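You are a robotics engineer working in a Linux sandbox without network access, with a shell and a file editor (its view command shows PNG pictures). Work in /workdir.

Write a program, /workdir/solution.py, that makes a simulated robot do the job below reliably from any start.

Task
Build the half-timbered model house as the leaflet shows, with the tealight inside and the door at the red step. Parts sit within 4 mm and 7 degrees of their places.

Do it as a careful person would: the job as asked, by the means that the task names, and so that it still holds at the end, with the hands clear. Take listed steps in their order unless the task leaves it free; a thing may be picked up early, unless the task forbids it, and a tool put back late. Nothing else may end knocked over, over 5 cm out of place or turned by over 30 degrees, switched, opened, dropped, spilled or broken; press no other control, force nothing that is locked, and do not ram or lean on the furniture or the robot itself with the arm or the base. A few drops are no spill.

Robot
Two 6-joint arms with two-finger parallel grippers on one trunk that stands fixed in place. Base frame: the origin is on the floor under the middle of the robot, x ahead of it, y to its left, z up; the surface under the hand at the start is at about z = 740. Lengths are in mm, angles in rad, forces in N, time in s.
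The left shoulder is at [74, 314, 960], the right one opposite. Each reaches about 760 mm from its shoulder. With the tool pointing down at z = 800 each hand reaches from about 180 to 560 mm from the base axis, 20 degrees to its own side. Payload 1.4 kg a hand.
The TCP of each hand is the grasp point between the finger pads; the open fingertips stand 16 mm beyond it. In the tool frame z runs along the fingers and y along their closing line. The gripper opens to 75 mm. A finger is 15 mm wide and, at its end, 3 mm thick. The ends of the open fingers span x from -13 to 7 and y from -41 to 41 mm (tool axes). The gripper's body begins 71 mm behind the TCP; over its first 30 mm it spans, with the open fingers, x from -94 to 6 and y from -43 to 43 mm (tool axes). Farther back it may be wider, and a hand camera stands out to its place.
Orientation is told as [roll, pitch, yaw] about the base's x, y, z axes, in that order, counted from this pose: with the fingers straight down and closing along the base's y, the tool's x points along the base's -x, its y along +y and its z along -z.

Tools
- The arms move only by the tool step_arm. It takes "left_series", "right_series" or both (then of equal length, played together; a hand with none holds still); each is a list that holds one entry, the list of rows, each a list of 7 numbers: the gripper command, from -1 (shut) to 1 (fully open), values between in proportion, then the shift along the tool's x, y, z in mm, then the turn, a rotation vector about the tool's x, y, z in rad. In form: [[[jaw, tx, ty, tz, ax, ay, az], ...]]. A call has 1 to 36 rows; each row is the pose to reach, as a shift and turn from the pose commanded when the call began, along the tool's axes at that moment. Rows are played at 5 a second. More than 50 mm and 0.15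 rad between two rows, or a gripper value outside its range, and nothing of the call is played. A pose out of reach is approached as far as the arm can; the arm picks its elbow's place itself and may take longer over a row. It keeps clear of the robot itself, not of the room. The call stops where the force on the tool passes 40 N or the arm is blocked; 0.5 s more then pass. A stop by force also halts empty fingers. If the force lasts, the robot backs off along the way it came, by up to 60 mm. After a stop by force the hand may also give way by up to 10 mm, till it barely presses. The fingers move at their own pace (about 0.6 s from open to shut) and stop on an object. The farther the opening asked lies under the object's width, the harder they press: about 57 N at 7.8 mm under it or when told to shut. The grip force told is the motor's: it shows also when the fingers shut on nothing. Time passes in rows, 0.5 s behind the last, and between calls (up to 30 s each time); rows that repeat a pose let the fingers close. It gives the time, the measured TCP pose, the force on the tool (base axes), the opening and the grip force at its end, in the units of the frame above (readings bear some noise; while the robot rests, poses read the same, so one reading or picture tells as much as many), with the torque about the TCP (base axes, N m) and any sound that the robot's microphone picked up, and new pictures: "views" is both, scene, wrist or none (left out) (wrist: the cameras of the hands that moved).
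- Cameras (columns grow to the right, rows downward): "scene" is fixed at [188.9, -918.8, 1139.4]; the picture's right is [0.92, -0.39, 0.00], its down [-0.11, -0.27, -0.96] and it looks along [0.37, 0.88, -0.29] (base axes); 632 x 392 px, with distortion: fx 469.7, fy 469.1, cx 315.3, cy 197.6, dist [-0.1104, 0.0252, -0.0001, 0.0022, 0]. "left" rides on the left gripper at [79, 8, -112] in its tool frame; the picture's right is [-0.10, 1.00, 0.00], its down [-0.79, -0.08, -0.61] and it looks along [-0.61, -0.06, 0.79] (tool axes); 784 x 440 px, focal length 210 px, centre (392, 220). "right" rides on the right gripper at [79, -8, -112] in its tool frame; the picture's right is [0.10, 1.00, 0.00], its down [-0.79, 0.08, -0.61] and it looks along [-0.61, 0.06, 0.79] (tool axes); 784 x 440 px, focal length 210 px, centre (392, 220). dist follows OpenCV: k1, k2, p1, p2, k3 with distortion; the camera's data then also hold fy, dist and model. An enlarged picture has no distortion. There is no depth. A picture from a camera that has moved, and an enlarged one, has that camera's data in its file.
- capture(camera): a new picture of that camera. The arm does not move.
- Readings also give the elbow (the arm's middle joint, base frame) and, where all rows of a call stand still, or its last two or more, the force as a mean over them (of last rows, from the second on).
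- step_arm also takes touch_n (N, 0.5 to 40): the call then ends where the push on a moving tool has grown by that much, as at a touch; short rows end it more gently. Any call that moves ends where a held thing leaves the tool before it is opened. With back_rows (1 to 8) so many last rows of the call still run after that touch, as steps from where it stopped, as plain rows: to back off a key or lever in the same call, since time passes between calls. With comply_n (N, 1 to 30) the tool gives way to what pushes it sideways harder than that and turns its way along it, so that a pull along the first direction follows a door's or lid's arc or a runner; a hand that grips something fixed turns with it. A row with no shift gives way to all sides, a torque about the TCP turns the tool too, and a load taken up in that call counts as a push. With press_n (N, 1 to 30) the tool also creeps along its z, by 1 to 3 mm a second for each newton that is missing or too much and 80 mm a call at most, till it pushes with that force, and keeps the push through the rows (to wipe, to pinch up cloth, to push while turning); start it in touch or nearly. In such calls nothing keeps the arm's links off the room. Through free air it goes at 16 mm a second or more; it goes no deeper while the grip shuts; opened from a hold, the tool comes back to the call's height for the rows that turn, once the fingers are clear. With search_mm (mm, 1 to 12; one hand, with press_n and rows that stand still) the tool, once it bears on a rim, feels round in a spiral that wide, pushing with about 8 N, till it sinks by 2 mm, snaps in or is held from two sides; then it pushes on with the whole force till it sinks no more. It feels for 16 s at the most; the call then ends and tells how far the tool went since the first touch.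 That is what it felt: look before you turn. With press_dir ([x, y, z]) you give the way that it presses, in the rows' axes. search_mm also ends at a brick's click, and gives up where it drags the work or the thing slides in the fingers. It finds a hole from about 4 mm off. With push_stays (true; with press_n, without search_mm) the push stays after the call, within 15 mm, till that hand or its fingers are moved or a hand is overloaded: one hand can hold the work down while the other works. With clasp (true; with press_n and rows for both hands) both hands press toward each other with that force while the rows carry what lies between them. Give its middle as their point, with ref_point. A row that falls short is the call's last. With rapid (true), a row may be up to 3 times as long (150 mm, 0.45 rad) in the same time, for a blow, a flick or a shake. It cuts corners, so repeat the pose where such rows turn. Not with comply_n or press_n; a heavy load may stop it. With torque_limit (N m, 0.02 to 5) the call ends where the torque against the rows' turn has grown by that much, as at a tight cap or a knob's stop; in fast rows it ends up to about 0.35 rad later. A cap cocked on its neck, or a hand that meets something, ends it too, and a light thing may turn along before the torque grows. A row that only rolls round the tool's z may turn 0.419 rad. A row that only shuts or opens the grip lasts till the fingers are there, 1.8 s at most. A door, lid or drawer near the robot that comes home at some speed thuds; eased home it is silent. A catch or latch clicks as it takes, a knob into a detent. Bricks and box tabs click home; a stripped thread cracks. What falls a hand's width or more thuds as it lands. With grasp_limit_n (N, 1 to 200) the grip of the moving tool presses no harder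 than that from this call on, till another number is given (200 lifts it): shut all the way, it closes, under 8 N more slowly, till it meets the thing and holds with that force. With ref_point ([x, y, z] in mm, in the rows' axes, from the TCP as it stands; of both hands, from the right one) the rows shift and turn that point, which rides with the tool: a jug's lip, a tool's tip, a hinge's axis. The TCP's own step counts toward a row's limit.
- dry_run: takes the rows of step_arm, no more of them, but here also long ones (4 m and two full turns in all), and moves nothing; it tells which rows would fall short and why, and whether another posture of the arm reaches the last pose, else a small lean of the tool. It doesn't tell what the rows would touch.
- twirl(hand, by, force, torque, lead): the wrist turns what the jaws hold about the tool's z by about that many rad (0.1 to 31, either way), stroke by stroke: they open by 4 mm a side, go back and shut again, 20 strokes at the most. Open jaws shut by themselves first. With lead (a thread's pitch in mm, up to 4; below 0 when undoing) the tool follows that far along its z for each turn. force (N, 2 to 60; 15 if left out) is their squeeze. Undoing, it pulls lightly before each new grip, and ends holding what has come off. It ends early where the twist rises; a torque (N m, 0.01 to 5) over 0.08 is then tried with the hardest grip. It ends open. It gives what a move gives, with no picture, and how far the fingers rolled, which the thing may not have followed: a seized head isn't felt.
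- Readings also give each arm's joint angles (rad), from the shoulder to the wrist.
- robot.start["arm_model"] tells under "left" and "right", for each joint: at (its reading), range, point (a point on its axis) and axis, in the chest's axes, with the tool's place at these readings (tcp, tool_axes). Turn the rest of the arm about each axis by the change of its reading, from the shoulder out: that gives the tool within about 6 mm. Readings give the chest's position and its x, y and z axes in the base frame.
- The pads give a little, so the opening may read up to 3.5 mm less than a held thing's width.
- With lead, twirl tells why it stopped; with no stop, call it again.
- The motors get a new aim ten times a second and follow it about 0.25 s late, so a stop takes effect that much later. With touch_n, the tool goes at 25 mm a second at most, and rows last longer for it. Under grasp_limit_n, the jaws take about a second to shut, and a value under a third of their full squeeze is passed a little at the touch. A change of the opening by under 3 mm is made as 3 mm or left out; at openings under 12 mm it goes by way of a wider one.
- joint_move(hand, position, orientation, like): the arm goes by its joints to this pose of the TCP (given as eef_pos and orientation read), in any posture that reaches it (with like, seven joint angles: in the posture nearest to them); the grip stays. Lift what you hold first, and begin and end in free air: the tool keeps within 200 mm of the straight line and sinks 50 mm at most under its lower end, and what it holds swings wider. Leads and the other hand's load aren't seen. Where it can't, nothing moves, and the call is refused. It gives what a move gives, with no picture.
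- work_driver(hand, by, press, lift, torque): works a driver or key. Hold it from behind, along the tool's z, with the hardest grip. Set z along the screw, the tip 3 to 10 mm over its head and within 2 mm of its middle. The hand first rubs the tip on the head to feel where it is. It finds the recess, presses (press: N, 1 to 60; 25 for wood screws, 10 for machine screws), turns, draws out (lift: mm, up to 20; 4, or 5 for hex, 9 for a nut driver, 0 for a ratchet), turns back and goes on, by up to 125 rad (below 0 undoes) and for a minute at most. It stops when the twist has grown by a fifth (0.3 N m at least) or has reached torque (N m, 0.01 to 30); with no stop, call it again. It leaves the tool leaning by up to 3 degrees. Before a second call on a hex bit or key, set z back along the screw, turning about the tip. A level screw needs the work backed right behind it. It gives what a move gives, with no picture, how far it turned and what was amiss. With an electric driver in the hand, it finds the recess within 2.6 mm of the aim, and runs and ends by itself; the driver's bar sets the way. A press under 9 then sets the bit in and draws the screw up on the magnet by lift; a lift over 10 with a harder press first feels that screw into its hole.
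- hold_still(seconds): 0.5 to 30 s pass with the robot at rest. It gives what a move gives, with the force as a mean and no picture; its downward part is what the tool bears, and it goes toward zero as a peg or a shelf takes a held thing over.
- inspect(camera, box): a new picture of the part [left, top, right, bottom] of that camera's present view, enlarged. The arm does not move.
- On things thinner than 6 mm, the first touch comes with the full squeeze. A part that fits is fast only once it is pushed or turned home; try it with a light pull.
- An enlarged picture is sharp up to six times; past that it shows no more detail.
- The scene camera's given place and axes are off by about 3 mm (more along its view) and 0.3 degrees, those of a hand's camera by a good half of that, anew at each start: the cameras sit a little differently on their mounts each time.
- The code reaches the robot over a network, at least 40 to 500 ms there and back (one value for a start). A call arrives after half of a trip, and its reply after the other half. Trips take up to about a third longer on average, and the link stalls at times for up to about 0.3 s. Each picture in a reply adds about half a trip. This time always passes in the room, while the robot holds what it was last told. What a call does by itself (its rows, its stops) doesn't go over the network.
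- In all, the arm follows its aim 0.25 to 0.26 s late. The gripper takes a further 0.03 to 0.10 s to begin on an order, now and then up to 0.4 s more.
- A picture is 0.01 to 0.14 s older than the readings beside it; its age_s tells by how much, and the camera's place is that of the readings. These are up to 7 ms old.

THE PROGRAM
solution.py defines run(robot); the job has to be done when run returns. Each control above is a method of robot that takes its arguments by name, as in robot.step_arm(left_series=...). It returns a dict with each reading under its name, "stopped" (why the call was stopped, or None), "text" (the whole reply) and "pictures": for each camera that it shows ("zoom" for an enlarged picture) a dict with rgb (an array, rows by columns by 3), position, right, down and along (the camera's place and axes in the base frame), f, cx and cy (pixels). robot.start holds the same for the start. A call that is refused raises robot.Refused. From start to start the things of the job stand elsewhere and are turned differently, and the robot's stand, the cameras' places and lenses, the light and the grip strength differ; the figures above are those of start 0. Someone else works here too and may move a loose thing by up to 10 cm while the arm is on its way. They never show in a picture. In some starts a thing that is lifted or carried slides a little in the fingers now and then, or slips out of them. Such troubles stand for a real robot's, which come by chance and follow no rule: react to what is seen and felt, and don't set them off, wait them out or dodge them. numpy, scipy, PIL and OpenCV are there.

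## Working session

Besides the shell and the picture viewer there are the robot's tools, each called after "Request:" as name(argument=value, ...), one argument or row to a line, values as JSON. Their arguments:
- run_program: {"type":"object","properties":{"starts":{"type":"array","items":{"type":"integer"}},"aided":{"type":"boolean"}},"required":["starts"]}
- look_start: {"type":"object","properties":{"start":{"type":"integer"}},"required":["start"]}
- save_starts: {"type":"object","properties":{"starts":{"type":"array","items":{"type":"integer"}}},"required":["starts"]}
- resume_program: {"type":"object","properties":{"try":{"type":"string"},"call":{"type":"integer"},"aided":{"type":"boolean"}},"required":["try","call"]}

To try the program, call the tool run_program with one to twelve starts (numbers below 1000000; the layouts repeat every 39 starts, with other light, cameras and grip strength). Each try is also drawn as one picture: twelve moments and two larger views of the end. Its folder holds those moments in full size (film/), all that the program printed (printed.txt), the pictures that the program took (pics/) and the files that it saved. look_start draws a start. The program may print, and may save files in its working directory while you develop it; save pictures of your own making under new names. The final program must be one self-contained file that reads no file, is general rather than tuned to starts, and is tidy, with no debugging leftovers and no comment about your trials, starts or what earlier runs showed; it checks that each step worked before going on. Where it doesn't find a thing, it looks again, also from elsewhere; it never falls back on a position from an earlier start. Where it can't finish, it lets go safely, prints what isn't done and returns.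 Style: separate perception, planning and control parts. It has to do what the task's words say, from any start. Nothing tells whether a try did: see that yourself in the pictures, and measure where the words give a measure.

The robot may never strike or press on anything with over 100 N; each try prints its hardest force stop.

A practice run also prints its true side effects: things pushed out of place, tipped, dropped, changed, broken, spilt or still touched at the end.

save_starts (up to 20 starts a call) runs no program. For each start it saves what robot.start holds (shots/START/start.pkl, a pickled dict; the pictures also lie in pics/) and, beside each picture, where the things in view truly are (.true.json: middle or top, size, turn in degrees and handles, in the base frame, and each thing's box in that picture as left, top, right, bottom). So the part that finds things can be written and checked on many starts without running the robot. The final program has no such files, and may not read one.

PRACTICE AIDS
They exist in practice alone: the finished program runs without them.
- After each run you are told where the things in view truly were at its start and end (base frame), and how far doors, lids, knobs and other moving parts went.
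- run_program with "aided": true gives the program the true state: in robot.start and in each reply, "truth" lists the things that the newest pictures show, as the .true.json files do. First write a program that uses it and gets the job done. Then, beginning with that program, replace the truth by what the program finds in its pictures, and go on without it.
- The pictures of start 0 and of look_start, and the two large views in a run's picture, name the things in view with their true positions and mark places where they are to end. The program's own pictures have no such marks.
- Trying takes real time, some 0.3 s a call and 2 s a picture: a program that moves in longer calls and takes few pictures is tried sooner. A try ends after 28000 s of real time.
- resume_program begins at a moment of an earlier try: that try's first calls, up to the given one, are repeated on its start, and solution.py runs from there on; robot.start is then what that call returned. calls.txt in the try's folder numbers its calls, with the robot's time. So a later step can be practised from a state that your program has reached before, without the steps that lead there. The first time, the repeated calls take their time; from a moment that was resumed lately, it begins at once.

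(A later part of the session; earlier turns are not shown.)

```bash
cd /workdir && cat src/45_sight.py src/35_search.py
```

```text
# ======================================================================
# Perception: keeping the world up to date from the hands' cameras
# ======================================================================

WORK_AREA = np.array([[110.0, -700.0], [950.0, 800.0]])
POOR_FIT, GOOD_FIT, SURE_FIT = 0.4, 0.5, 0.62
GOOD_MATCH = 0.3


def in_work_area(points):
    return ((points[:, :2] > WORK_AREA[0]) & (points[:, :2] < WORK_AREA[1])).all(-1)


class View:
    """A picture from a hand's camera, with the readings that belong to it."""

    def __init__(self, picture, hand):
        self.picture, self.hand = picture, hand
        self.readings = hand.read_joints, hand.opening
        if hand.tint is None:
            hand.tint = table_tint(self.picture)

    def colours(self):
        return ColourView(self.picture, self.hand.tint)


class Sight:
    def __init__(self, world):
        self.world = world

    @contextlib.contextmanager
    def through(self, view):
        """Puts the hand where it was for this view, and gives its camera."""
        now = view.hand.read_joints, view.hand.opening
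        self.world.take_readings(view.hand, *view.readings)
        yield view.hand.camera
        self.world.take_readings(view.hand, *now)

    def bodies(self, camera, without=()):
        """The robot and the known things, posed in a camera's frame."""
        back = inverse(camera.pose)
        out = [(thing.kind.shape, back @ thing.pose) for thing in self.world.things if thing not in without]
        for hand in self.world.hands:
            out += [(shape, back @ hand.pose @ place) for shape, place in hand_bodies(hand.opening, FINGER_SHADES)
                    if shape is not CAMERA_MOUNT or camera is not hand.camera]
            out += [(LINK_BALL, back @ pose(centre)) for centre in link_balls(chain(hand.joints, hand.side)[0])[:-2]]
        return out + [(STAND, back)]

    def fit(self, view, thing, covariance=None):
        """Fits a thing, with all that stands on it, to a view."""
        camera = view.hand.camera
        if covariance is None:
            covariance = 1.5 * self.world.doubt(thing, camera) + spread([0.4] * 3, [0.3 * DEG] * 3)
        others = self.bodies(camera, [thing] + self.world.riders(thing)) + [(TABLE_TOP, inverse(camera.pose))]
        return fit_edges(view.picture, self.world.group(thing), inverse(camera.pose) @ thing.pose, covariance, others)

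    def follow(self, view, thing, leeway=None, least=GOOD_FIT, margin=0.07):
        """Measures a thing near where it is believed to be, or within some leeway.

        Tells whether it is there; None if too little of it shows.
        """
        with self.through(view) as camera:
            fit = self.fit(view, thing)
            fewest = 90 if least >= SURE_FIT else 30
            if fit.count < fewest:
                return None
            if leeway is not None:
                wide = self.fit(view, thing, self.world.doubt(thing, camera) + leeway + spread([0.4] * 3, [0.3 * DEG] * 3))
                if wide.count >= fewest and wide.quality > max(fit.quality + margin, least):
                    self.world.loosen(thing, leeway)
                    fit = wide
            if fit.quality < least:
                return False
            self.world.absorb_fit(thing, camera, fit)
        return True

    def candidates(self, view, thing, templates, allowed, boards):
        with self.through(view) as camera:
            known = self.bodies(camera, [thing] + self.world.riders(thing) + boards)
            floors = [(board.kind.shape, inverse(camera.pose) @ board.pose) for board in boards]
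            view.colours.aim(camera.pose, silhouette(view.picture, known, 2), silhouette(view.picture, floors, 2))
            return [(score, place, view) for template in templates
                    for score, place in view.colours.search(template, allowed)]

    def try_candidate(self, view, thing, place):
        """Fits a thing near a pose that its colours suggest; also gives the match of its colours there."""
        with self.through(view) as camera:
            self.world.reset(thing, None, place, lying_doubt(thing.kind, place))
            covariance = self.world.doubt(thing, camera)
            middle = thing.kind.shape.middle
            ray = unit(middle - apply(inverse(place), camera.pose[:3, 3]))
            across = (np.eye(3) - np.outer(ray, ray)) @ np.c_[np.eye(3), -skew(middle)]
            told = np.vstack([across / 4.0, np.r_[0, 0, 0, place[2, :3]] * thing.kind.shape.radius / 5.0])
            return self.fit(view, thing, np.linalg.inv(np.linalg.inv(covariance) + told.T @ told))

    def has_room(self, view, thing, fit):
        """Whether a thing can be where a fit puts it, without reaching into others."""
        with self.through(view) as camera:
            others = [Body(each.kind.hull, each.pose) for each in self.world.things
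                      if each.known and thing not in (each, each.support) and each.support not in self.world.hands]
            return clearance([(thing.kind.hull, np.eye(4))], (camera.pose @ fit.place)[None], others, -5) >= -5

    def find(self, views, thing, allowed=in_work_area, boards=()):
        """Searches the views for a thing on the table, and tells whether it was found.

        With boards, it may also have fallen over, against something or onto one of them.
        """
        kind, before = thing.kind, (thing.support, thing.place)
        floors = {TABLE_Z} | {TABLE_Z + BOARD_TOPS[board.kind] for board in boards}
        templates = [Template(self.world.group(thing), kind.lying(turn, floor), 2 * np.pi / (len(kind.turns) if turn[2, 2] > 0.99 else 1))
                     for turn in [np.eye(3), *([*kind.falls, *kind.leanings] if boards else ())] for floor in sorted(floors)]
        found = [each for view in views for each in self.candidates(view, thing, templates, allowed, list(boards))]
        found.sort(key=lambda each: -each[0])
        best = (0.0,)
        for score, place, view in found[:5 + len(templates)]:
            if score < GOOD_MATCH or score + 0.7 < best[0]:
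                break
            for turn in (0, np.pi)[:1 + (kind in LOPSIDED)]:
                turned = place @ pose(rotation=rot_z(turn))
                fit = self.try_candidate(view, thing, turned)
                if fit.quality > GOOD_FIT and score + fit.quality > best[0] and self.has_room(view, thing, fit):
                    best = score + fit.quality, turned, view, fit
        if len(best) == 1:
            self.world.reset(thing, *before, ON_TABLE)
            return False
        _, place, view, fit = best
        with self.through(view) as camera:
            self.world.reset(thing, None, place, lying_doubt(kind, place))
            self.world.absorb_fit(thing, camera, fit)
        for other in views:
            if other is not view:
                self.follow(other, thing, least=GOOD_FIT + 0.1)
        return True

    def pick_turn(self, views, thing, turns):
        """Turns a thing about its own z to where it explains the most edges."""
        place, merits = thing.place, np.zeros(len(turns))
        for (number, turn), view in itertools.product(enumerate(turns), views):
            thing.place = place @ pose(rotation=rot_z(turn))
            with self.through(view):
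                edges = self.fit(view, thing, spread([0.8] * 3, [1 * DEG] * 3)).edges
            merits[number] += 0 if edges is None else edges.pitch * (edges.found - 0.3).sum() / view.picture.f
        self.world.reset(thing, thing.support, place @ pose(rotation=rot_z(turns[merits.argmax()])), spread([1.5] * 3, [2 * DEG] * 3))


class Camera:
    """Takes enlarged pictures with a hand's camera."""

    def __init__(self, robot, world, hand):
        self.robot, self.world, self.hand = robot, world, hand
        self.full = Picture(robot.start["pictures"][hand.name])
        self.mount = inverse(forward(hand.read_joints, hand.side)) @ self.full.told
        hand.camera = world.add_camera(hand, self.mount, spread([2] * 3, [0.2 * DEG] * 3))

    def view(self, box):
        picture = Picture(self.robot.inspect(camera=self.hand.name, box=[int(edge) for edge in box])["pictures"]["zoom"])
        self.world.take_readings(self.hand, joints_for(picture.told @ inverse(self.mount), self.hand.side), self.hand.opening)
        return View(picture, self.hand)

    def wide_view(self):
        width, height = self.full.size
        return self.view(np.array([0.194, 0, 0.806, 0.614]) * (width, height, width, height))

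    def view_of(self, points, margin=12.0):
        """A view that just holds some points, with a margin in mm."""
        local = apply(inverse(self.hand.camera.pose), points)
        local[:, 2] = np.maximum(local[:, 2], 30)
        pixels, rims = self.full.project(local), self.full.f * margin / local[:, 2:]
        low, high = np.maximum((pixels - rims).min(0), 0), np.minimum((pixels + rims).max(0), self.full.size)
        half = self.full.size / 2 * np.clip(((high - low) / self.full.size).max(), 1 / 6, 1)
        middle = np.clip((low + high) / 2, half, self.full.size - half)
        return self.view(np.r_[middle - half, middle + half])
# ======================================================================
# Perception: finding things on the table by their colours
# ======================================================================

# Redness, blueness and brightness (logarithms, against the table's), and how far each may stray.
TINTS = {
    TABLE: ((0.00, 0.00, -0.10), (0.06, 0.07, 0.80)),
    WOOD: ((0.37, -0.11, 0.24), (0.06, 0.06, 0.50)),
    STONE: ((0.20, 0.14, -0.11), (0.045, 0.05, 0.35)),
    RED: ((0.90, -0.01, -0.17), (0.11, 0.08, 0.40)),
    BRASS: ((0.42, -0.52, -0.10), (0.10, 0.25, 0.50)),
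    DARK: ((0.35, -0.05, -1.00), (0.14, 0.16, 0.50)),
    TIMBER: ((0.37, 0.04, -0.53), (0.08, 0.07, 0.40)),
    PLASTER: ((0.19, 0.13, 0.55), (0.045, 0.06, 0.40)),
    BRICK: ((0.58, -0.04, -0.07), (0.11, 0.07, 0.45)),
    GREEN: ((-0.36, -0.10, -0.25), (0.12, 0.07, 0.45)),
    BLUE: ((-0.24, 0.70, 0.00), (0.14, 0.16, 0.45)),
    YELLOW: ((0.30, -0.28, 0.48), (0.07, 0.15, 0.45)),
}
HIDDEN_MATCH = np.uint8(80)  # what a point counts for where it can't be seen


def tints_of(logs):
    return np.stack([logs[..., 0] - logs[..., 1], logs[..., 2] - logs[..., 1], (logs[..., 0] + logs[..., 1] + logs[..., 2]) / 3], -1)


def table_tint(picture):
    """The tint of the green table top, which takes out a camera's colour cast."""
    tints = tints_of(picture.logs[::4, ::4]).reshape(-1, 3)
    greenness = -tints[:, 0] - tints[:, 1]
    tint = np.median(tints[greenness >= np.percentile(greenness, 70)], 0)
    for _ in range(4):
        tint = np.median(tints[np.linalg.norm(tints[:, :2] - tint[:2], axis=1) < 0.12], 0)
    return tint


def silhouette(picture, bodies, grow=0):
    """The pixels that shapes cover, which are posed in the camera's frame."""
    mask = np.zeros(picture.size[::-1], np.uint8)
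    for shape, place in bodies:
        for solid in shape.solids:
            corners = apply(place, solid.corners)
            if corners[:, 2].min() > 5:
                pixels = np.clip(picture.project(corners), -5000, 5000)
                cv2.fillConvexPoly(mask, cv2.convexHull(np.rint(pixels).astype(np.int32)), 1)
    return cv2.dilate(mask, np.ones((2 * grow + 1,) * 2, np.uint8)) > 0


class Template:
    """Coloured points on a group that rests on a floor, and bare floor around it."""

    def __init__(self, group, rest, period, count=150):
        rng = np.random.default_rng(0)
        skin = group.skin
        points, normals = apply(rest, skin[:, :3]), skin[:, 3:6] @ rest[:3, :3].T
        odds = skin[:, 7] * (normals[:, 2] > -0.3) * np.where(normals[:, 2] > 0.5, 1.0, 0.6)
        for shape, place in group.posed(rest):
            odds *= shape.depths(apply(inverse(place), points + 0.3 * normals)).min(1) > 0
        colours = skin[:, 6].astype(int)
        odds /= np.sqrt(np.bincount(colours, odds)[colours] + 1e-9)
        chosen = np.searchsorted(np.cumsum(odds), (np.arange(count) + 0.5) / count * odds.sum())
        rim = cv2.convexHull(apply(rest, group.corners)[:, :2].astype(np.float32))[:, 0]
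        sides = np.roll(rim, -1, 0) - rim
        lengths = np.linalg.norm(sides, axis=1)
        side = np.searchsorted(np.cumsum(lengths), (np.arange(count // 4) + 0.5) / (count // 4) * lengths.sum())
        outward = unit(np.c_[sides[side, 1], -sides[side, 0]])
        around = rim[side] + rng.random((len(side), 1)) * sides[side] + 7 * outward
        self.rest, self.period, self.count, self.floor = rest, period, count, apply(rest, group.corners)[:, 2].min()
        points = np.vstack([points[chosen], np.c_[around, np.full(len(side), self.floor)]])
        self.points = np.float32(np.c_[points, np.ones(len(points))])
        self.normals = np.float32(np.vstack([normals[chosen], np.c_[outward, np.full(len(side), 0.3)]]))
        self.colours = np.int32(np.r_[colours[chosen], np.full(len(side), TABLE)])


class ColourView:
    """How well each pixel of a picture matches each colour of the kit, in 255ths."""

    def __init__(self, picture, tint):
        self.picture, self.camera, self.covered, self.clear, self.marks = picture, None, None, None, None
        tints = cv2.split(tints_of(picture.logs) - tint.astype(np.float32))
        self.match = np.zeros((len(COLOURS),) + tints[0].shape, np.uint8)
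        for colour, (means, strays) in TINTS.items():
            miss = sum(np.square((tint - mean) / stray) for tint, mean, stray in zip(tints, means, strays))
            self.match[colour] = 255 * np.exp(-0.25 * miss)
        self.bare = cv2.morphologyEx(self.match[TABLE], cv2.MORPH_CLOSE, np.ones((3, 3), np.uint8)) > 60

    def aim(self, camera, covered, boards):
        """Takes the camera's pose, the pixels that are explained already, and those of boards that a part may lie on."""
        self.camera, self.covered = camera, covered
        self.clear = self.bare | boards & (np.maximum(self.match[WOOD], self.match[STONE]) > 90)
        self.match[TABLE] = 255 * self.clear
        marks = np.where(covered, HIDDEN_MATCH, self.match)
        self.marks = np.pad(marks, ((0, 0), (1, 1), (1, 1)), constant_values=HIDDEN_MATCH)

    def scores(self, template, tries):
        """How well the template matches at each x, y and yaw."""
        cos, sin = np.cos(tries[:, 2]), np.sin(tries[:, 2])
        places = np.zeros((len(tries), 3, 4))
        places[:, 0, 0], places[:, 0, 1], places[:, 1, 0], places[:, 1, 1], places[:, 2, 2] = cos, -sin, sin, cos, 1
        places[:, :, 3] = np.c_[tries[:, :2], np.zeros(len(tries))] - self.camera[:3, 3]
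        sight = np.einsum("nij,ni->nj", places[:, :, :3], unit(places[:, :, 3] + (0, 0, TABLE_Z)))
        weights = np.sqrt(np.maximum(np.float32(-sight) @ template.normals.T, 0))
        (cx, cy), f = self.picture.centre + 1.5, self.picture.f
        lens = np.float32(np.array([[f, 0, cx], [0, f, cy], [0, 0, 1]]) @ self.camera[:3, :3].T @ places)
        u, v, depth = (lens[:, k] @ template.points.T for k in range(3))
        depth = np.maximum(depth, 1)
        _, height, width = self.marks.shape
        spots = np.clip(v / depth, 0, height - 1).astype(np.int32) * width + np.clip(u / depth, 0, width - 1).astype(np.int32)
        match = self.marks.ravel()[spots + template.colours * (height * width)] * weights
        on, around = (match[:, part].sum(1) / (255 * weights[:, part].sum(1) + 1e-6)
                      for part in (slice(template.count), slice(template.count, None)))
        return on * (0.3 + 0.7 * around)

    def seeds(self, template, rng):
        """Random poses that each lay one point of the template on a pixel of its colour."""
        bare = np.float32(self.clear[::2, ::2])
        amid_table = np.minimum(2 * cv2.blur(bare, (31, 31)), 1) ** 2 * (1 - bare)
        tries = []
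        for colour in np.unique(template.colours[:template.count]):
            odds = np.cumsum(np.float32(self.match[colour, ::2, ::2]) ** 2 * amid_table * ~self.covered[::2, ::2], dtype=float)
            points = np.repeat(template.points[template.colours == colour], 40, 0)
            spots = np.minimum(np.searchsorted(odds, rng.random(len(points)) * odds[-1]), len(odds) - 1)
            rays = self.picture.rays(2.0 * np.c_[spots % bare.shape[1], spots // bare.shape[1]]) @ self.camera[:3, :3].T
            reach = (points[:, 2] - self.camera[2, 3]) / np.minimum(rays[:, 2], -0.05)
            hits = self.camera[:2, 3] + rays[:, :2] * reach[:, None]
            yaws = rng.random(len(points)) * 2 * np.pi
            arms = (points[:, 0] + 1j * points[:, 1]) * np.exp(1j * yaws)
            tries.append(np.c_[hits[:, 0] - arms.real, hits[:, 1] - arms.imag, yaws])
        return np.vstack(tries)

    def search(self, template, allowed):
        """The best matching poses, among the positions that the function allows."""
        rng = np.random.default_rng(0)
        tries = self.seeds(template, rng)
        size = np.linalg.norm(template.points[:, :2], axis=1).max()
        for keep, step in ((24, 0.14), (14, 0.08), (10, 0.05), (8, 0.025), (3, 0.0)):
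            tries = tries[allowed(np.c_[tries[:, :2], np.full(len(tries), template.floor)])]
            if not len(tries):
                return []
            scores, best = self.scores(template, tries), []
            while len(best) < keep and scores.max() > 0:
                top = scores.argmax()
                best.append(np.r_[tries[top], scores[top]])
                turned = np.abs(wrap(tries[:, 2] - tries[top, 2], template.period))
                scores[np.hypot(*(tries[:, :2] - tries[top, :2]).T) + size * turned < 0.5 * size] = 0
            best = np.array(best).reshape(-1, 4)
            jitter = rng.normal(size=(50 * len(best), 3)) * step * np.array([size, size, 1.5])
            tries = np.vstack([best[:, :3], np.repeat(best[:, :3], 50, 0) + jitter])
        return [(score, flat_pose(x, y, 0, yaw) @ template.rest) for x, y, yaw, score in best]
```

```bash
cd /workdir && cat src/55_plan.py
```

```text
# ======================================================================
# Planning: which hand takes a part how, and the ways to and from it
# ======================================================================

LEANS = np.r_[-70:-40:5, -40:40:10, 40:71:5] * DEG
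SIDE_LEANS = np.r_[-90, -80, 80, 90] * DEG  # for parts that can come to lie on a side
SLACK_TURNS = np.array([-45, -30, -15, 15, 30, 45]) * DEG  # the closing fingers turn a loose part
SLACK_TILTS = np.array([-9, -6, -3, 3, 6, 9]) * DEG  # a racked part gives way in its slot
REGRASP_COST = 2.5
ENTRY_GAP = 3.0
HAND_CORNERS = np.vstack([PALM.corners, CAMERA_MOUNT.corners])


class Goal:
    """A pose for a part on a support (None: the table), which guides it over the given depth."""

    def __init__(self, support, place, depth, final=False):
        self.support, self.place, self.depth, self.final = support, place, depth, final

    @property
    def pose(self):
        return self.place if self.support is None else self.support.pose @ self.place

    @property
    def way_out(self):
        return self.pose[:3, 2] if self.depth else UP

    def variants(self, kind):
        return [Goal(self.support, self.place @ turn, self.depth, self.final) for turn in kind.turns]


class Grips:
    """Ways to hold a kind of part: the tool's poses in the part's frame, with widths and costs."""

    def __init__(self, kind):
        rows = [(point, angle - np.pi / 2 + flip, lean, width, cost)
                for point, angle, width, cost in kind.holds for flip in (0, np.pi)
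                for lean in np.r_[LEANS, SIDE_LEANS if kind.falls and width > 10 else []]]
        self.pads, rolls, leans, self.widths, self.costs = (np.array(column, float) for column in zip(*rows))
        turns = rot_z(rolls) @ rot_y(leans) @ FINGERS_DOWN
        self.tools = pose(self.pads - PAD * turns[:, :, 2], turns)
        self.makeshift = self.costs >= MAKESHIFT
        self.usual = (np.round(leans / DEG) % 10 == 0) & (self.costs < 0.39)
        self.plain = self.usual & (np.round(leans / DEG) % 20 == 0) & (np.round(rolls / DEG) % 45 == 0)
        self.costs += 0.7 * np.minimum(np.abs(leans) / (45 * DEG), 1.6) ** 2


grips_for = functools.cache(Grips)


def guided_depth(thing):
    """How far a thing has to be drawn out of where it is."""
    if thing.support is None:
        return 0.0
    return thing.kind.depth if thing.support.kind is PLINTH else RACK_DEPTH


def posture_costs(hand, tools, margin=0.0):
    """The cost of reaching each tool pose; infinite where the arm can't."""
    q = joints_for(tools, hand.side)
    costs = np.full(q.shape[:-1], np.inf)
    near = joint_room(q) > -0.12
    q = q[near]
    room = joint_room(q - hand.error_at(q)) - margin
    costs[near] = np.where(room > 0, 1.5 * np.maximum(1 - room / 0.4, 0) ** 2 + 0.4 * (q[:, 4] - np.pi / 2) ** 2, np.inf)
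    return costs


def free_height(depth):
    """About how far a part that is guided over this depth has to rise to be carried off."""
    return depth + (45 if depth > 50 else 18)


def station_costs(room, tools, ways, depth):
    """Rough costs of working at these tool poses, with a part that is guided along the ways."""
    costs = posture_costs(room.hand, shifted(tools, ways * free_height(depth)))
    near = np.isfinite(costs)
    corners = apply(tools[near], HAND_CORNERS)
    clear = (corners[..., 2] - look_up(room.heights, corners)).min(-1) > 0
    clear &= room.link_headroom(chain(joints_for(tools[near], room.hand.side), room.hand.side)[0]) > -8
    costs[near] = np.where(clear, (costs[near] + posture_costs(room.hand, tools[near])) / 2, np.inf)
    return costs


def costs_at_rests(room, kind, rests, wanted):
    """Rough costs of working at each rest with each of the wanted grips."""
    places = np.reshape([rest.pose for rest in rests], (-1, 1, 4, 4))
    return station_costs(room, places @ grips_for(kind).tools[wanted], UP, 0)


def least_at_rests(rooms, kind, rests, grip_costs):
    """The least rough cost at each rest, given what each grip costs with each hand."""
    return np.hstack([costs_at_rests(room, kind, rests, np.isfinite(costs)) + costs[np.isfinite(costs)]
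                      for room, costs in zip(rooms, grip_costs)]).min(1, initial=np.inf)


def tightness(distance, least):
    return np.inf if distance < least else 1.5 * max(0.0, 1 - distance / NEAR) ** 2


class Leg:
    """Corners of a way from a station into free air, as shifts of the tool, and the hand's opening on it."""

    def __init__(self, cost=np.inf, corners=(), opening=FULL_OPENING):
        self.cost, self.corners, self.opening = cost, corners, opening


def empty_leg(room, part, tool, openings, stick=()):
    """The best way for the hand, bare or with a stick, to a part that stands in the room, or away from it."""
    across = tool[:3, 1]
    upward = UP if stick else unit(UP - across * across[2])
    directions = [-tool[:3, 2]] + ([upward] if upward @ tool[:3, 2] > -0.97 else [])
    best, crowded = Leg(), room.including(part)
    for (opening, cost), direction in itertools.product(openings, directions):
        bodies = hand_bodies(opening)
        ends, rest = bodies[:2] + list(stick), bodies[2:]
        way = cost < best.cost and crowded.way_to_free_air(tool, np.zeros(3), direction, cover_of(ends + rest), 30)
        if not way:
            continue
        tools = shifted(tool, way[0][1::2])
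        cost += np.linalg.norm(way[0][-1]) / 400
        cost += tightness(min(room.floor_clearance(rest, tools), clearance(rest, tools, crowded.bodies)), 3.5)
        if cost < best.cost and min(room.floor_clearance(ends, tools), clearance(ends, tools, [part])) > 0.4:
            cost += tightness(clearance(ends, tools, room.bodies), 2.0)
            if cost < best.cost:
                best = Leg(cost, [way[0][-1]], opening)
    return best


def laden_leg(room, kind, grip, width, tool, depth):
    """The best way for a hand with a part in it between free air and the part's seat."""
    held = [(kind.hull, inverse(grip))]
    movers = hand_bodies(width)
    out = (tool @ inverse(grip))[:3, 2] if depth else UP
    home = unit((arm_base(room.hand.side) - tool[:3, 3]) * [1, 1, 0])
    guided = out * (depth + ENTRY_GAP)
    for cost, direction in ((0.0, out), (0.2, unit(UP + 0.5 * home)), (0.4, unit(UP + 1.5 * home))):
        way = room.way_to_free_air(tool, guided, direction, cover_of(movers + held), 10)
        if not way:
            continue
        offsets, entry = way
        tools = shifted(tool, offsets)
        if cost and clearance(held, tools[entry + 1::2], room.bodies) < 1.2:
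            continue
        cost += tightness(min(room.floor_clearance(movers[2:], tools[:1]), clearance(movers[2:], tools[::2], room.bodies)), 3.5)
        cost += tightness(clearance(movers[:2], tools[::2], room.bodies), 2.0)
        if np.isfinite(cost):
            return Leg(cost, [guided, offsets[-1]], width)
    return Leg()


class Taking:
    """A hand takes a part: the grip that it ends with, and the tool's pose on the part as it lies."""

    def __init__(self, room, kind, place, depth, grip, station, width, cost):
        self.hand, self.grip, self.station, self.width = room.hand, grip, station, width
        tool = place @ station
        slack = gap(grip, station)[1]
        gaps = (FULL_OPENING,) if slack > 12 * DEG else (24, 14)
        self.approach = empty_leg(room, Body(kind.hull, place), tool,
                                  [(min(width + extra, FULL_OPENING), 0.6 * k) for k, extra in enumerate(gaps)])
        self.lift = laden_leg(room, kind, grip, width, tool, depth) if np.isfinite(self.approach.cost) else Leg()
        self.cost = cost + self.approach.cost + self.lift.cost


class Setting:
    """A hand sets a part down at a goal."""

    def __init__(self, room, kind, goal, grip, width, cost=0.0):
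        self.hand, self.goal, self.grip = room.hand, goal, grip
        tool = goal.pose @ grip
        self.entry = laden_leg(room, kind, grip, width, tool, goal.depth)
        openings = [(min(width + extra, FULL_OPENING), 0.4 * k) for k, extra in enumerate((18, 11))]
        self.retreat = empty_leg(room, Body(kind.hull, goal.pose), tool, openings) if np.isfinite(self.entry.cost) else Leg()
        self.cost = cost + self.entry.cost + self.retreat.cost


class Takings:
    """All ways for one hand to take a part that lies at a given pose, checked only when asked for."""

    def __init__(self, room, kind, place, depth, slack=True):
        self.room, self.kind, self.place, self.depth = room, kind, place, depth
        self.grips = grips = grips_for(kind)
        tweaks = [(np.eye(3), 0.0)]
        if slack and depth == 0:
            tweaks += [(rot_exp(place[2, :3] * angle), 1.5 + abs(angle / (15 * DEG)) ** 1.3)
                       for angle in SLACK_TURNS if abs(angle) * len(kind.turns) < 3]
        elif slack and depth == RACK_DEPTH:
            along = np.cross(grips.tools[:, :3, 1], UP)
            tweaks += [(Rotation.from_rotvec(along * angle).as_matrix(), 0.3 + (angle / (4.5 * DEG)) ** 2) for angle in SLACK_TILTS]
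        self.stations = np.array([turned_about(grips.tools, grips.pads, turn) for turn, _ in tweaks])
        self.rough = station_costs(room, place @ self.stations, place[:3, 2] if depth else UP, depth)
        self.rough += grips.costs + np.array([cost for _, cost in tweaks])[:, None]
        self.costs = self.rough.min(0)
        self.checked = {}

    def check(self, number):
        """The best real taking with this grip; its cost replaces the rough one."""
        if number not in self.checked:
            grips = self.grips
            tries = [Taking(self.room, self.kind, self.place, self.depth, grips.tools[number], self.stations[k, number],
                            grips.widths[number], self.rough[k, number])
                     for k in np.argsort(self.rough[:, number])[:2] if np.isfinite(self.rough[k, number])]
            self.checked[number] = min(tries, key=lambda each: each.cost)
            self.costs[number] = self.checked[number].cost
        return self.checked[number]

    def least_cost(self, most=6):
        for _ in range(most):
            if np.isinf(self.costs.min()) or self.costs.argmin() in self.checked:
                break
            self.check(self.costs.argmin())
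        return min((each.cost for each in self.checked.values()), default=np.inf)

    def narrowed(self):
        """Drops all grips but some that pass the check, and gives the costs."""
        for number in np.argsort(self.costs)[:40]:
            if np.isfinite(self.costs[number]) and sum(np.isfinite(each.cost) for each in self.checked.values()) < 12:
                self.check(number)
        self.costs[[number not in self.checked for number in range(len(self.costs))]] = np.inf
        return self.costs


class Settings:
    """All ways for one hand to set a part down at a goal, checked only when asked for."""

    def __init__(self, room, kind, goal, wanted=slice(None)):
        self.room, self.kind, self.goals, self.grips = room, kind, goal.variants(kind), grips_for(kind)
        tools = np.array([each.pose for each in self.goals])[:, None] @ self.grips.tools[wanted]
        self.costs = np.full((len(self.goals), len(self.grips.tools)), np.inf)
        self.costs[:, wanted] = station_costs(room, tools, goal.way_out, goal.depth)
        self.costs[:, self.grips.makeshift & goal.final] = np.inf
        self.checked = {}

    def check(self, turn, number):
        if (turn, number) not in self.checked:
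            self.checked[turn, number] = Setting(self.room, self.kind, self.goals[turn], self.grips.tools[number],
                                                 self.grips.widths[number], self.costs[turn, number])
            self.costs[turn, number] = self.checked[turn, number].cost
        return self.checked[turn, number]

    def narrowed(self):
        """Drops all grips but some that pass the check, and gives the least cost of each."""
        totals = self.costs + self.grips.costs
        for turn, number in zip(*np.unravel_index(np.argsort(totals, None)[:40], totals.shape)):
            if np.isfinite(totals[turn, number]) and sum(np.isfinite(each.cost) for each in self.checked.values()) < 12:
                self.check(turn, number)
        self.costs = np.full_like(self.costs, np.inf)
        for key, setting in self.checked.items():
            self.costs[key] = setting.cost
        return self.costs.min(0)


class Transfer:
    def __init__(self, taking=None, setting=None):
        self.taking, self.setting, self.thing = taking, setting, None
        self.cost = np.inf if taking is None else taking.cost + setting.cost


def rough_cost(pairs):
    return min((takings.costs + settings.costs).min() for takings, settings in pairs)


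def best_transfer(pairs, most=60, limit=np.inf):
    """The cheapest transfer among pairs of takings and settings of the same hand."""
    best = Transfer()
    for _ in range(most):
        totals = [takings.costs + settings.costs for takings, settings in pairs]
        pick = int(np.argmin([total.min() for total in totals]))
        if totals[pick].min() >= min(best.cost - 0.5, limit):
            break
        (takings, settings), (turn, number) = pairs[pick], np.unravel_index(totals[pick].argmin(), totals[pick].shape)
        if np.isfinite(takings.check(number).cost):
            best = min(best, Transfer(takings.check(number), settings.check(turn, number)), key=lambda each: each.cost)
    return best


class Planner:
    def __init__(self, world):
        self.world, self.ground, self.rng = world, None, np.random.default_rng(0)
        self.waiting = {}  # for each hand, the joint angles at which it waits while the other works

    def standing(self, without=()):
        """The robot's stand and the things, but for some; those in a hand or lost don't count."""
        return [Body(STAND, np.eye(4))] + [Body(thing.kind.hull, thing.pose) for thing in self.world.things
                                           if thing not in without and thing.support not in self.world.hands and thing.known]

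    def loose_parts(self):
        return [thing for thing in self.world.things if thing.support is None and thing.known and thing.kind.holds]

    def free_table(self, bodies, overhang):
        """How far each cell of the map lies from these bodies, from foreign things and from the table's edge."""
        return np.minimum(distance_within(Room(None, self.ground.heights, bodies).heights <= TABLE_Z),
                          self.ground.inland + overhang)

    def room(self, hand, without=(), other_joints=()):
        """The room for one hand, without some things; the other arm waits, or stands in each of the given postures."""
        other, = (each for each in self.world.hands if each is not hand)
        bodies = self.standing(without) + [Body(PILLAR, pose(arm_base(other.side)))]
        movers = [(HAND_BERTH, np.eye(4))] + [(thing.kind.hull, thing.place) for thing in self.world.riders(other)]
        for joints in other_joints or [self.waiting[other]]:
            points, _, tool = chain(joints, other.side)
            bodies += [Body(shape, tool @ inner) for shape, inner in movers]
            bodies += [Body(LINK_BERTH, pose(centre)) for centre in link_balls(points)]
        return Room(hand, self.ground.heights, bodies)

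    def takings(self, thing):
        return [Takings(self.room(hand, [thing]), thing.kind, thing.pose, guided_depth(thing)) for hand in self.world.hands]

    @staticmethod
    def pairs(all_takings, goal):
        return [(takings, Settings(takings.room, takings.kind, goal, np.isfinite(takings.costs))) for takings in all_takings]

    def next_transfer(self, things, goals):
        """Which of the like things to move next, toward which of the goals, and how; None if there is no way."""
        takings = [self.takings(thing) for thing in things]
        pairs = [[self.pairs(each, goal) for goal in goals] for each in takings]
        rough = np.minimum([[rough_cost(each) for each in row] for row in pairs], 20)
        matched = sorted(zip(*linear_sum_assignment(rough ** 2)), key=lambda match: rough[match])
        best = Transfer()
        for i, j in matched:
            transfer = best_transfer(pairs[i][j], limit=best.cost)
            if transfer.cost < best.cost:
                best, transfer.thing = transfer, things[i]
            if best.cost < 2 * REGRASP_COST:
                return best
        for i, j in matched:
            cost, transfer = self.regrasp(things[i], takings[i], goals[j], best.cost)
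            if cost < best.cost:
                transfer.thing = things[i]
                return transfer
        return best if best.thing else None

    def rests_for(self, thing, bodies):
        """Goals at which a part can be left for a new grip: in a rack, upright on the table, or lying as it has fallen."""
        kind, loose = thing.kind, thing.support is None
        racks = [(rack, place) for rack in self.world.things for racked, place in RACKED.get(rack.kind, ())
                 if np.allclose(racked.hull.high[:2], kind.hull.high[:2]) and kind.depth == racked.depth]
        turns = np.arange(0, 4, 1 if kind.stand else 2) * np.pi / 2
        rests = [Goal(rack, place @ pose(rotation=rot_z(turn)), RACK_DEPTH) for rack, place in racks for turn in turns
                 if all(gap(rider.place, place)[0] > 15 for rider in self.world.riders(rack) if rider is not thing)]
        if not racks or loose and not kind.stand:
            rests += self.table_rests(kind, bodies)
        if loose and thing.pose[2, 2] < 0.9 and kind.falls:
            sides = [fall @ turn[:3, :3] for fall in kind.falls for turn in kind.turns]
            rests += self.table_rests(kind, bodies, max(sides, key=lambda side: side[2] @ thing.pose[2, :3]))
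        return rests

    def table_rests(self, kind, bodies, turn=np.eye(3)):
        places = pose(self.rng.uniform((200, -620, 0), (700, 620, 0), (12000, 3)), rot_z(self.rng.uniform(-np.pi, np.pi, 12000)))
        places = places @ kind.lying(turn, TABLE_Z)
        roomy = look_up(self.free_table(bodies, 10), apply(places, kind.hull.cover)).min(1) > 22
        return [Goal(None, place, 0.0) for place in places[roomy][:2500]]

    def shortlist(self, costs, count):
        """The numbers of some low costs: the lowest first, and then more and more widely picked ones."""
        luck = self.rng.gumbel(size=len(costs))
        picks = np.concatenate([np.argsort(costs - weight * luck)[:count // 3] for weight in (0, 0.3, 1)])
        return [number for number in dict.fromkeys(picks) if np.isfinite(costs[number])]

    def regrasp(self, thing, takings, goal, limit=np.inf):
        """The cost of reaching a goal by way of one rest, or else of two, and the transfer to the first."""
        kind, rests = thing.kind, self.rests_for(thing, self.standing([thing]))
        grips, rooms = grips_for(kind), [each.room for each in takings]
        finals = [Settings(room, kind, goal) for room in rooms]
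        there = least_at_rests(rooms, kind, rests, [each.narrowed() for each in takings])
        onward = least_at_rests(rooms, kind, rests, [each.narrowed() + grips.costs for each in finals]) + REGRASP_COST
        best = limit, Transfer()
        for k in self.shortlist(there + onward, 18):
            if there[k] + onward[k] < best[0] - 1.5:
                first = best_transfer(self.pairs(takings, rests[k]), 12)
                second = [(Takings(each.room, kind, rests[k].pose, rests[k].depth, False), each) for each in finals]
                cost = first.cost + REGRASP_COST + (best_transfer(second, 20).cost if first.cost < best[0] else 0)
                best = min(best, (cost, first), key=lambda each: each[0])
        if np.isinf(best[0]) and np.isfinite(there).any() and np.isfinite(onward).any():
            plain = np.hstack([costs_at_rests(room, kind, rests, grips.plain) + grips.costs[grips.plain] / 2 for room in rooms])
            onward = (plain + (plain + onward[:, None]).min(0)).min(1) + REGRASP_COST
            for k in self.shortlist(there + onward, 18):
                first = best_transfer(self.pairs(takings, rests[k]), 12)
                if np.isfinite(first.cost):
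                    return first.cost + onward[k], first
        return best

    def clearing(self, thing, kept_free):
        """A transfer that takes a part off some room that is needed, to where it is easy to take again."""
        kind, takings = thing.kind, self.takings(thing)
        grips, rests = grips_for(kind), self.rests_for(thing, self.standing([thing]) + kept_free)
        later = [each.room.including(kept_free[-1]) for each in takings]
        there = least_at_rests([each.room for each in takings], kind, rests, [each.narrowed() for each in takings])
        again = least_at_rests(later, kind, rests, [np.where(grips.plain, grips.costs, np.inf)] * 2)
        best = Transfer()
        for k in self.shortlist(there + np.minimum(again, 8), 12):
            transfer = best_transfer(self.pairs(takings, rests[k]), 12)
            if transfer.cost < best.cost:
                transfer.cost += min(Takings(room, kind, transfer.setting.goal.pose, 0.0, False).least_cost() for room in later)
                best = min(best, transfer, key=lambda each: each.cost)
        best.thing = thing
        return best if np.isfinite(best.cost) else None

    def setting_for(self, hand, thing, goals):
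        """The best way to set down a held thing as it now sits in the fingers."""
        room, grip = self.room(hand), inverse(thing.place)
        costs = np.array([station_costs(room, (goal.pose @ grip)[None], goal.way_out, goal.depth)[0] for goal in goals])
        tries = [Setting(room, thing.kind, goals[k], grip, hand.opening, costs[k]) for k in self.shortlist(costs, 24)]
        return min((each for each in tries if np.isfinite(each.cost)), key=lambda each: each.cost, default=None)
```

```bash
cd /workdir && cat src/60_control.py; cat dev/hook.py; cat build.sh
```

```text
# ======================================================================
# Control: moving the soft arms along planned ways
# ======================================================================

ROW_SHIFT, ROW_TURN, MOST_ROWS = 44.0, 0.13, 36
STIFFNESS = np.array([76.0, 80.0, 70.0, 10.5, 10.0, 10.0]) * 1000  # N mm for one rad
FRICTION = np.array([4.5, 15.0, 9.0, 5.0, 9.0, 8.0]) / 1000  # how far a joint lags its command
SHAKE = np.array([6.0, 16.0, -13.0, 8.0, 10.0, 8.0]) / 1000  # just frees every joint
DYING_SHAKE = np.array([2.2, -2.0, 1.8, -1.6, 1.4, -1.2, 1.0, 0.0])[:, None] * SHAKE
STRAIGHT_ELBOW = 0.34
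HARDEST_PUSH = 14.0


class Trouble(Exception):
    """A step didn't go as planned."""


class Missing(Trouble):
    def __init__(self, thing):
        super().__init__(f"the {thing.kind.name} isn't where it was")
        self.thing = thing


def read_pose(reply, name):
    return pose(reply[name + "_eef_pos"], Rotation.from_euler("xyz", reply[name + "_orientation"]).as_matrix() @ FINGERS_DOWN)


def paced(path, side, pace):
    """Picks rows from a dense path of joint angles, easing in and out; at pace 1 they are the longest allowed."""
    tools = forward(path, side)
    shifts = np.linalg.norm(np.diff(tools[:, :3, 3], axis=0), axis=1)
    turns = np.linalg.norm(np.diff(tools[:, :3, :3], axis=0), axis=(1, 2)) * ROOT_HALF
    effort = np.r_[0, np.cumsum(np.maximum(shifts / ROW_SHIFT, turns / ROW_TURN) + 1e-9)]
    for count in itertools.count(1):
        steps = np.minimum(pace, 0.35 * np.minimum(np.arange(1, count + 1), np.arange(count, 0, -1)))
        if steps.sum() >= effort[-1]:
            marks = np.cumsum(steps) / steps.sum() * effort[-1]
            return np.stack([np.interp(marks, effort, column) for column in path.T], 1)


def against_friction(start, rows):
    """Leads each joint by its lag, in the direction in which it is about to move."""
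    before, after = np.vstack([start, start, rows])[:len(rows)], np.vstack([rows, rows[-1], rows[-1]])[2:]
    return rows + FRICTION * np.clip((after - before) / (0.3 * FRICTION), -1, 1)


def push_lead(joints, side, force, point=(0, 0, 0)):
    """How far the commands have to lead the joints for a point on the tool to push with a force."""
    lever = forward(joints, side)[:3, :3] @ point
    return tool_jacobian(joints, side).T @ np.r_[force, np.cross(lever, force)] / STIFFNESS


class Arm:
    """Commands one arm. Rows are joint angles as the motors read them; poses are true ones."""

    def __init__(self, robot, world, hand):
        self.robot, self.world, self.hand = robot, world, hand
        self.command, self.command_known = None, False
        self.jaw, self.support = FULL_OPENING, 0.4 * UP  # the force that makes up for the arm's sag
        self.take_in(robot.start)

    def take_in(self, reply):
        name = self.hand.name
        self.posture = reply[name + "_joint angles"]
        self.world.take_readings(self.hand, joints_for(read_pose(reply, name), self.hand.side), reply[name + "_width"])

    def take_command(self):
        """Makes the present pose the commanded one, from which all rows count."""
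        self.command = forward(self.hand.read_joints, self.hand.side)
        angles = Rotation.from_matrix(self.command[:3, :3] @ FINGERS_DOWN).as_euler("xyz")
        with contextlib.suppress(self.robot.Refused):
            self.take_in(self.robot.joint_move(hand=self.hand.name, position=self.command[:3, 3].tolist(),
                                               orientation=angles.tolist(), like=self.posture))
            self.command_known = True

    def send(self, tools, jaws, **options):
        """Has the tool go through poses as they are read, in as few calls as the limits allow."""
        while tools:
            series, last = [], self.command
            while tools and len(series) < MOST_ROWS and gap(self.command, last)[1] < 2.4:
                share = 1 / max(1.0, *np.divide(gap(last, tools[0]), (49.0, 0.147)))
                self.jaw = jaws[0] if share < 1 else jaws.pop(0)
                last = blend(last, tools[0], share) if share < 1 else tools.pop(0)
                series.append([float(2 * self.jaw / FULL_OPENING - 1), *pose_twist(inverse(self.command) @ last).tolist()])
            try:
                reply = self.robot.step_arm(**{self.hand.name + "_series": [series]}, **options)
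            except self.robot.Refused as refusal:
                raise Trouble(f"a move of the {self.hand.name} arm was refused: {refusal}") from None
            self.command = last
            self.take_in(reply)
            if reply["stopped"] or "out of reach" in reply["text"]:
                self.command, self.command_known = read_pose(reply, self.hand.name), False
                raise Trouble(f"the {self.hand.name} arm stopped: {reply['stopped'] or 'out of reach'}")

    def play(self, rows, jaws=None):
        if not self.command_known:
            self.take_command()
        side, force = self.hand.side, self.support + UP * sum(thing.kind.weight for thing in self.world.riders(self.hand))
        rows = np.array([row + push_lead(row, side, force) for row in rows])
        rows[:, 2] = np.maximum(rows[:, 2], STRAIGHT_ELBOW)
        self.send(list(forward(rows, side)), [self.jaw] * len(rows) if jaws is None else jaws)

    def rows_for(self, tools):
        rows = self.hand.reading_for(joints_for(tools, self.hand.side))
        if joint_room(rows).min() < -0.05:
            raise Trouble(f"the {self.hand.name} arm can't reach that far")
        return rows

    def travel(self, corners, opening=None):
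        """Follows a path of true joint angles through free air."""
        path = np.vstack([np.linspace(a, b, 40) for a, b in zip(corners, corners[1:])])
        rows = paced(self.hand.reading_for(path), self.hand.side, 1.0)
        rows = np.vstack([against_friction(self.hand.read_joints, rows), rows[-1]])
        half = len(rows) // 2
        self.play(rows, [self.jaw] * half + [self.jaw if opening is None else opening] * (len(rows) - half))

    def straight_rows(self, tools, pace):
        rows, at = [], self.hand.pose
        for tool in tools:
            path = self.rows_for(np.array([blend(at, tool, share) for share in np.linspace(0, 1, 12)]))
            rows.append(against_friction(path[0], paced(path, self.hand.side, pace)))
            at = tool
        return np.vstack(rows), path[-1]

    def glide(self, *tools, pace=0.35):
        """Moves the tool along straight lines."""
        rows, end = self.straight_rows(tools, pace)
        self.play(np.vstack([rows, rows[-1], end]))

    def settle(self, tool, point=(0, 0, 0), within=1.0, pace=0.35, tries=3):
        """Brings a point on the tool to rest at its place, shaking the joints free of their friction."""
        rows, end = self.straight_rows([tool], pace)
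        for attempt in range(tries):
            lead_in = rows if attempt == 0 and gap(self.hand.pose, tool)[0] > 6 else np.zeros((0, 6))
            self.play(np.vstack([lead_in, end + DYING_SHAKE]))
            miss = apply(tool, point) - apply(self.hand.pose, point)
            self.support = np.clip(self.support + 0.05 * miss.clip(-3, 3), -2, 2)
            if np.linalg.norm(miss) < within:
                break

    def press(self, tools, forces, point=(0, 0, 0)):
        """Goes through poses and pushes, one for each row, with shaking joints."""
        rows = self.rows_for(np.array(tools)) + [push_lead(self.hand.joints, self.hand.side, force, point) for force in forces]
        self.play(np.vstack([rows + 1.3 * SHAKE * (-1.0) ** np.arange(len(rows))[:, None], rows[-1]]))

    def push(self, tools, tip, force, down):
        """Pushes a load along a path with a point of the tool, and fits the force to how far that lags."""
        self.press([blend(self.hand.pose, tools[0], share) for share in (0.3, 0.6, 0.9, 1, 1)],
                   np.outer([0, 0.2, 0.5, 0.8, 1], -down * UP), tip)
        applied = 0.0
        for before, tool in zip(tools, tools[1:]):
            way = unit((tool - before)[:3, 3] * (1, 1, 0))
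            shares = np.linspace(0, 1, 4 + int(abs(force - applied) / 2))[1:]
            self.press([blend(before, tool, share) for share in shares],
                       np.outer(applied + shares * (force - applied), way) - down * UP, tip)
            lag = (apply(tool, tip) - apply(self.hand.pose, tip)) @ way
            applied, force = force, np.clip(force + 0.08 * np.clip(lag, -15, 15), 0, HARDEST_PUSH)

    def relax(self):
        self.play([self.hand.read_joints] * 2)

    def set_jaw(self, opening, **options):
        """Opens or shuts the fingers while the arm stays as it is."""
        self.send([self.command] * 2, [opening] * 2, **options)
# ---------------- development only: logging ----------------
import pickle as _pickle, time as _time, traceback as _tb, os as _os, builtins as _bi
class _P(_pickle.Pickler):
    def persistent_id(s,o): return o.name if isinstance(o,Kind) else '#'+o.__name__ if isinstance(o,type) and o.__module__==Kind.__module__ else None
class _Dev: t=0.0; n=0; pics=0; calls=[]; builder=None; out=None; snap=True; truth=None; said=[]
def _tr(*a):
    _Dev.out.write(f'{_Dev.t:6.1f} c{_Dev.n:<4d}'+' '.join(str(x) for x in a)+'\n'); _Dev.out.flush()
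def print(*a): _tr('PRINT',*a); _Dev.said.append(f'{_Dev.t:.0f}s '+' '.join(map(str,a)))
def _v(x,d=1): return '['+' '.join(f'{a:.{d}f}' for a in x)+']'
def _tw(T): t=pose_twist(T); return _v(t[:3])+_v(t[3:]/DEG)
def _f(p): return '(%.0f,%.0f,%.0f y%.0f)'%(*p[:3,3],yaw_of(p)/DEG)
class _Proxy:
    def __init__(s,r): s._r=r; s.start=r.start; s.Refused=r.Refused
    def __getattr__(s,name):
        def call(**k):
            try: r=getattr(s._r,name)(**k)
            except s.Refused as e: _tr('REFUSED',name,e); raise
            _Dev.n+=1; _Dev.t=r.get('time_s',_Dev.t)
            if r.get('truth'): _Dev.truth=r['truth']
            if r.get('stopped'): _tr('STOPPED',r['stopped'])
            snd=[l for l in r.get('text','').split('\n') if 'sound' in l.lower() or 'heard' in l.lower()]
            if snd: _tr('SOUND',snd)
            if name=='inspect': _Dev.last=r['pictures']['zoom']
            _Dev.calls.append(dict(n=_Dev.n,name=name,args=k,reply={a:b for a,b in r.items() if a!='pictures'}))
            return r
        return call
def _wrap(cls,name,before=None,after=None):
    f=getattr(cls,name)
    def g(*a,**k):
        if before: before(*a,**k)
        r=f(*a,**k)
        if after: after(r,*a,**k)
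        return r
    setattr(cls,name,g)
def _snap(v,c,box):
    _Dev.pics+=1
    if _Dev.snap:
        _os.makedirs('snap',exist_ok=True); d=dict(_Dev.last); d['rgb']=cv2.imencode('.png',d['rgb'],[cv2.IMWRITE_PNG_COMPRESSION,1])[1]
        with open(f'snap/{_Dev.n:04d}.pkl','wb') as f: _P(f).dump((c.world,c.hand.name,d,_Dev.truth))
    _tr('  view',c.hand.name,f'zoom {v.picture.f/210:.1f}')
_wrap(Camera,'view',after=_snap)
_wrap(Arm,'send',after=lambda r,a,*x,**k:_Dev.calls[-1].update(side=a.hand.name,command=joints_for(a.command,a.hand.side),read=a.hand.read_joints,true=a.hand.joints,sag=a.support))
def _fit(fit,s,v,t,cov=None):
    if _Dev.job.planner.ground is not None:
        _tr(f'    fit {t.kind.name} q{fit.quality:.2f} n{fit.count}',_tw(inverse(t.pose)@v.hand.camera.pose@fit.place),'' if cov is None else 'wide')
_wrap(Sight,'fit',after=_fit)
_wrap(Arm,'settle',after=lambda r,a,tool,point=(0,0,0),*x,**k:_tr('  settle miss',_v(apply(a.hand.pose,point)-apply(tool,point)),_v(rot_log(a.hand.pose[:3,:3]@tool[:3,:3].T)/DEG),'sag',_v(a.support)))
def _pressed(r,a,tools,force,point=(0,0,0)):
    rep=_Dev.calls[-1]['reply']; _Dev.calls[-1]['press']=force
    if not _Dev.job.crew.held(a.hand): _tr('  push',_v(force[-1]),'miss',_v(apply(a.hand.pose,point)-apply(tools[-1],point)),_v(rot_log(a.hand.pose[:3,:3]@tools[-1][:3,:3].T)/DEG,0),'F',rep[a.hand.name+'_force'])
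_wrap(Arm,'press',after=_pressed)
_wrap(Insertion,'lower',after=lambda r,i,h,f=0:_tr('  press',len(h),f'to {h[-1]:.1f} f{f}',_tw(i.offset),'aim',_v(i.aside[:2]),_v(i.trim[:2]),'w',i.arm.hand.opening))
_wrap(Arm,'set_jaw',after=lambda r,a,o,**k:_tr('  jaw',f'{o:.0f} ->',a.hand.opening,'grip',_Dev.calls[-1]['reply'].get(a.hand.name+'_grasp_force')))
_wrap(Arm,'glide',after=lambda r,a,*t,**k:_tr('  glide miss',_v(a.hand.pose[:3,3]-t[-1][:3,3]),'w',a.hand.opening))
_wrap(Arm,'travel',after=lambda r,a,c,*x,**k:_tr('  travel',a.hand.name,len(c),_v(a.hand.pose[:3,3],0),'w',a.hand.opening))
_wrap(Room,'route',after=lambda r,*a:r[1]>0 and _tr('  ROUTE DIP %.0f'%r[1]))
_wrap(Job,'__init__',after=lambda r,b,robot:setattr(_Dev,'job',b))
def _dump(name):
    j=_Dev.job; g=j.planner.ground; o,g.outlooks=g.outlooks,None
    with open(name,'wb') as f: _P(f).dump((j.world,g))
    g.outlooks=o
def _surveyed(r,b):
    _tr('SURVEY',*[t.kind.name[:6]+_f(t.pose) for t in b.world.things if t.support is None]); _dump('world.pkl')
_wrap(Lookout,'survey',after=_surveyed)
_wrap(Lookout,'search',before=lambda l,t,*a:_tr('SEARCH',t.kind.name,_f(t.pose)),after=lambda r,l,t,*a:_tr('FOUND',t.kind.name,_f(t.pose),'up',_v(t.pose[2,:3])))
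def _sh(b,s): _Dev.meant=s.thing.pose@s.path[-1]; _tr('SHOVE',s.thing.kind.name,s.hand.name,_f(s.thing.pose),'->',_f(_Dev.meant),f'lean {np.arccos(-s.tools[0][2,2])/DEG:.0f}')
_wrap(Builder,'shove',before=_sh,after=lambda r,b,s:_tr('SHOVED',_f(s.thing.pose),'off',_v((s.thing.pose-_Dev.meant)[:2,3],0),'%.0f'%(yaw_of(inverse(_Dev.meant)@s.thing.pose)/DEG)))
_wrap(Builder,'take',before=lambda b,t,k:_tr('TAKE',t.kind.name,k.hand.name,_f(t.pose),f'cost {k.cost:.1f} lean {np.arccos(-(t.pose@k.station)[2,2])/DEG:.0f} slack {gap(k.grip,k.station)[1]/DEG:.0f}','grip',_v(apply(k.grip,(0,0,PAD))),f'cpu {_time.process_time():.0f}'))
_wrap(Builder,'set_down',before=lambda b,t,s:_tr('SET',t.kind.name,_f(s.goal.pose),f'cost {s.cost:.1f} lean {np.arccos(-(s.goal.pose@inverse(t.place))[2,2])/DEG:.0f}','' if s.goal.final else 'REST'),after=lambda r,b,t,s:_tr('DONE',t.kind.name,_tw(inverse(s.goal.pose)@t.pose)))
_wrap(Lookout,'sight_work',after=lambda r,b,h,t,g,*a:_tr('  work',_tw(inverse(b.world.seat_pose(t.kind,g))@t.pose),'seat',_v((inverse(g.pose)@b.world.seat_pose(t.kind,g))[:2,3]),'sd',_v(np.sqrt(np.diag(b.world.doubt(t,g.support)))*[1,1,1,57,57,57],2)))
def _state(j,*a):
    """the state before each move, for resume_program"""
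    _os.makedirs('state',exist_ok=True); g=j.planner.ground; g.outlooks=None
    arms={h.name:{k:v for k,v in vars(a).items() if k not in('robot','world','hand')} for h,a in j.crew.arms.items()}
    cams={h.name:(c.mount,c.full.f,c.full.centre,c.full.size) for h,c in j.crew.cameras.items()}
    with open(f'state/{_Dev.n:04d}.pkl','wb') as f: _P(f).dump((j.world,None if _Dev.ground_saved else g,j.planner.waiting,arms,cams))
    _Dev.ground_saved=True
_Dev.ground_saved=False
_wrap(Job,'attempt',before=_state)
_run=run
def run(robot):
    _Dev.out=open('trace.txt','w')
    try: _run(_Proxy(robot))
    except Exception: _tr(_tb.format_exc()); _Dev.said.append(_tb.format_exc()[-400:])
    finally:
        _pickle.dump(_Dev.calls,open('calls.pkl','wb'))
        _tr('END'); _bi.print(f'built {sum(t.built for t in _Dev.job.world.things)} t {_Dev.t:.0f} pics {_Dev.pics} cpu {_time.process_time():.0f}',' | '.join(_Dev.said).replace('Setback: the ','')[-330:])
#!/bin/bash
# ./build.sh [extra dev files...]  -> solution.py
cd /workdir; : > solution.py; first=1
for f in src/*.py "$@"; do [ $first = 1 ] || printf '\n\n' >> solution.py; first=0; cat $f >> solution.py; done
python3 -m py_compile solution.py
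```

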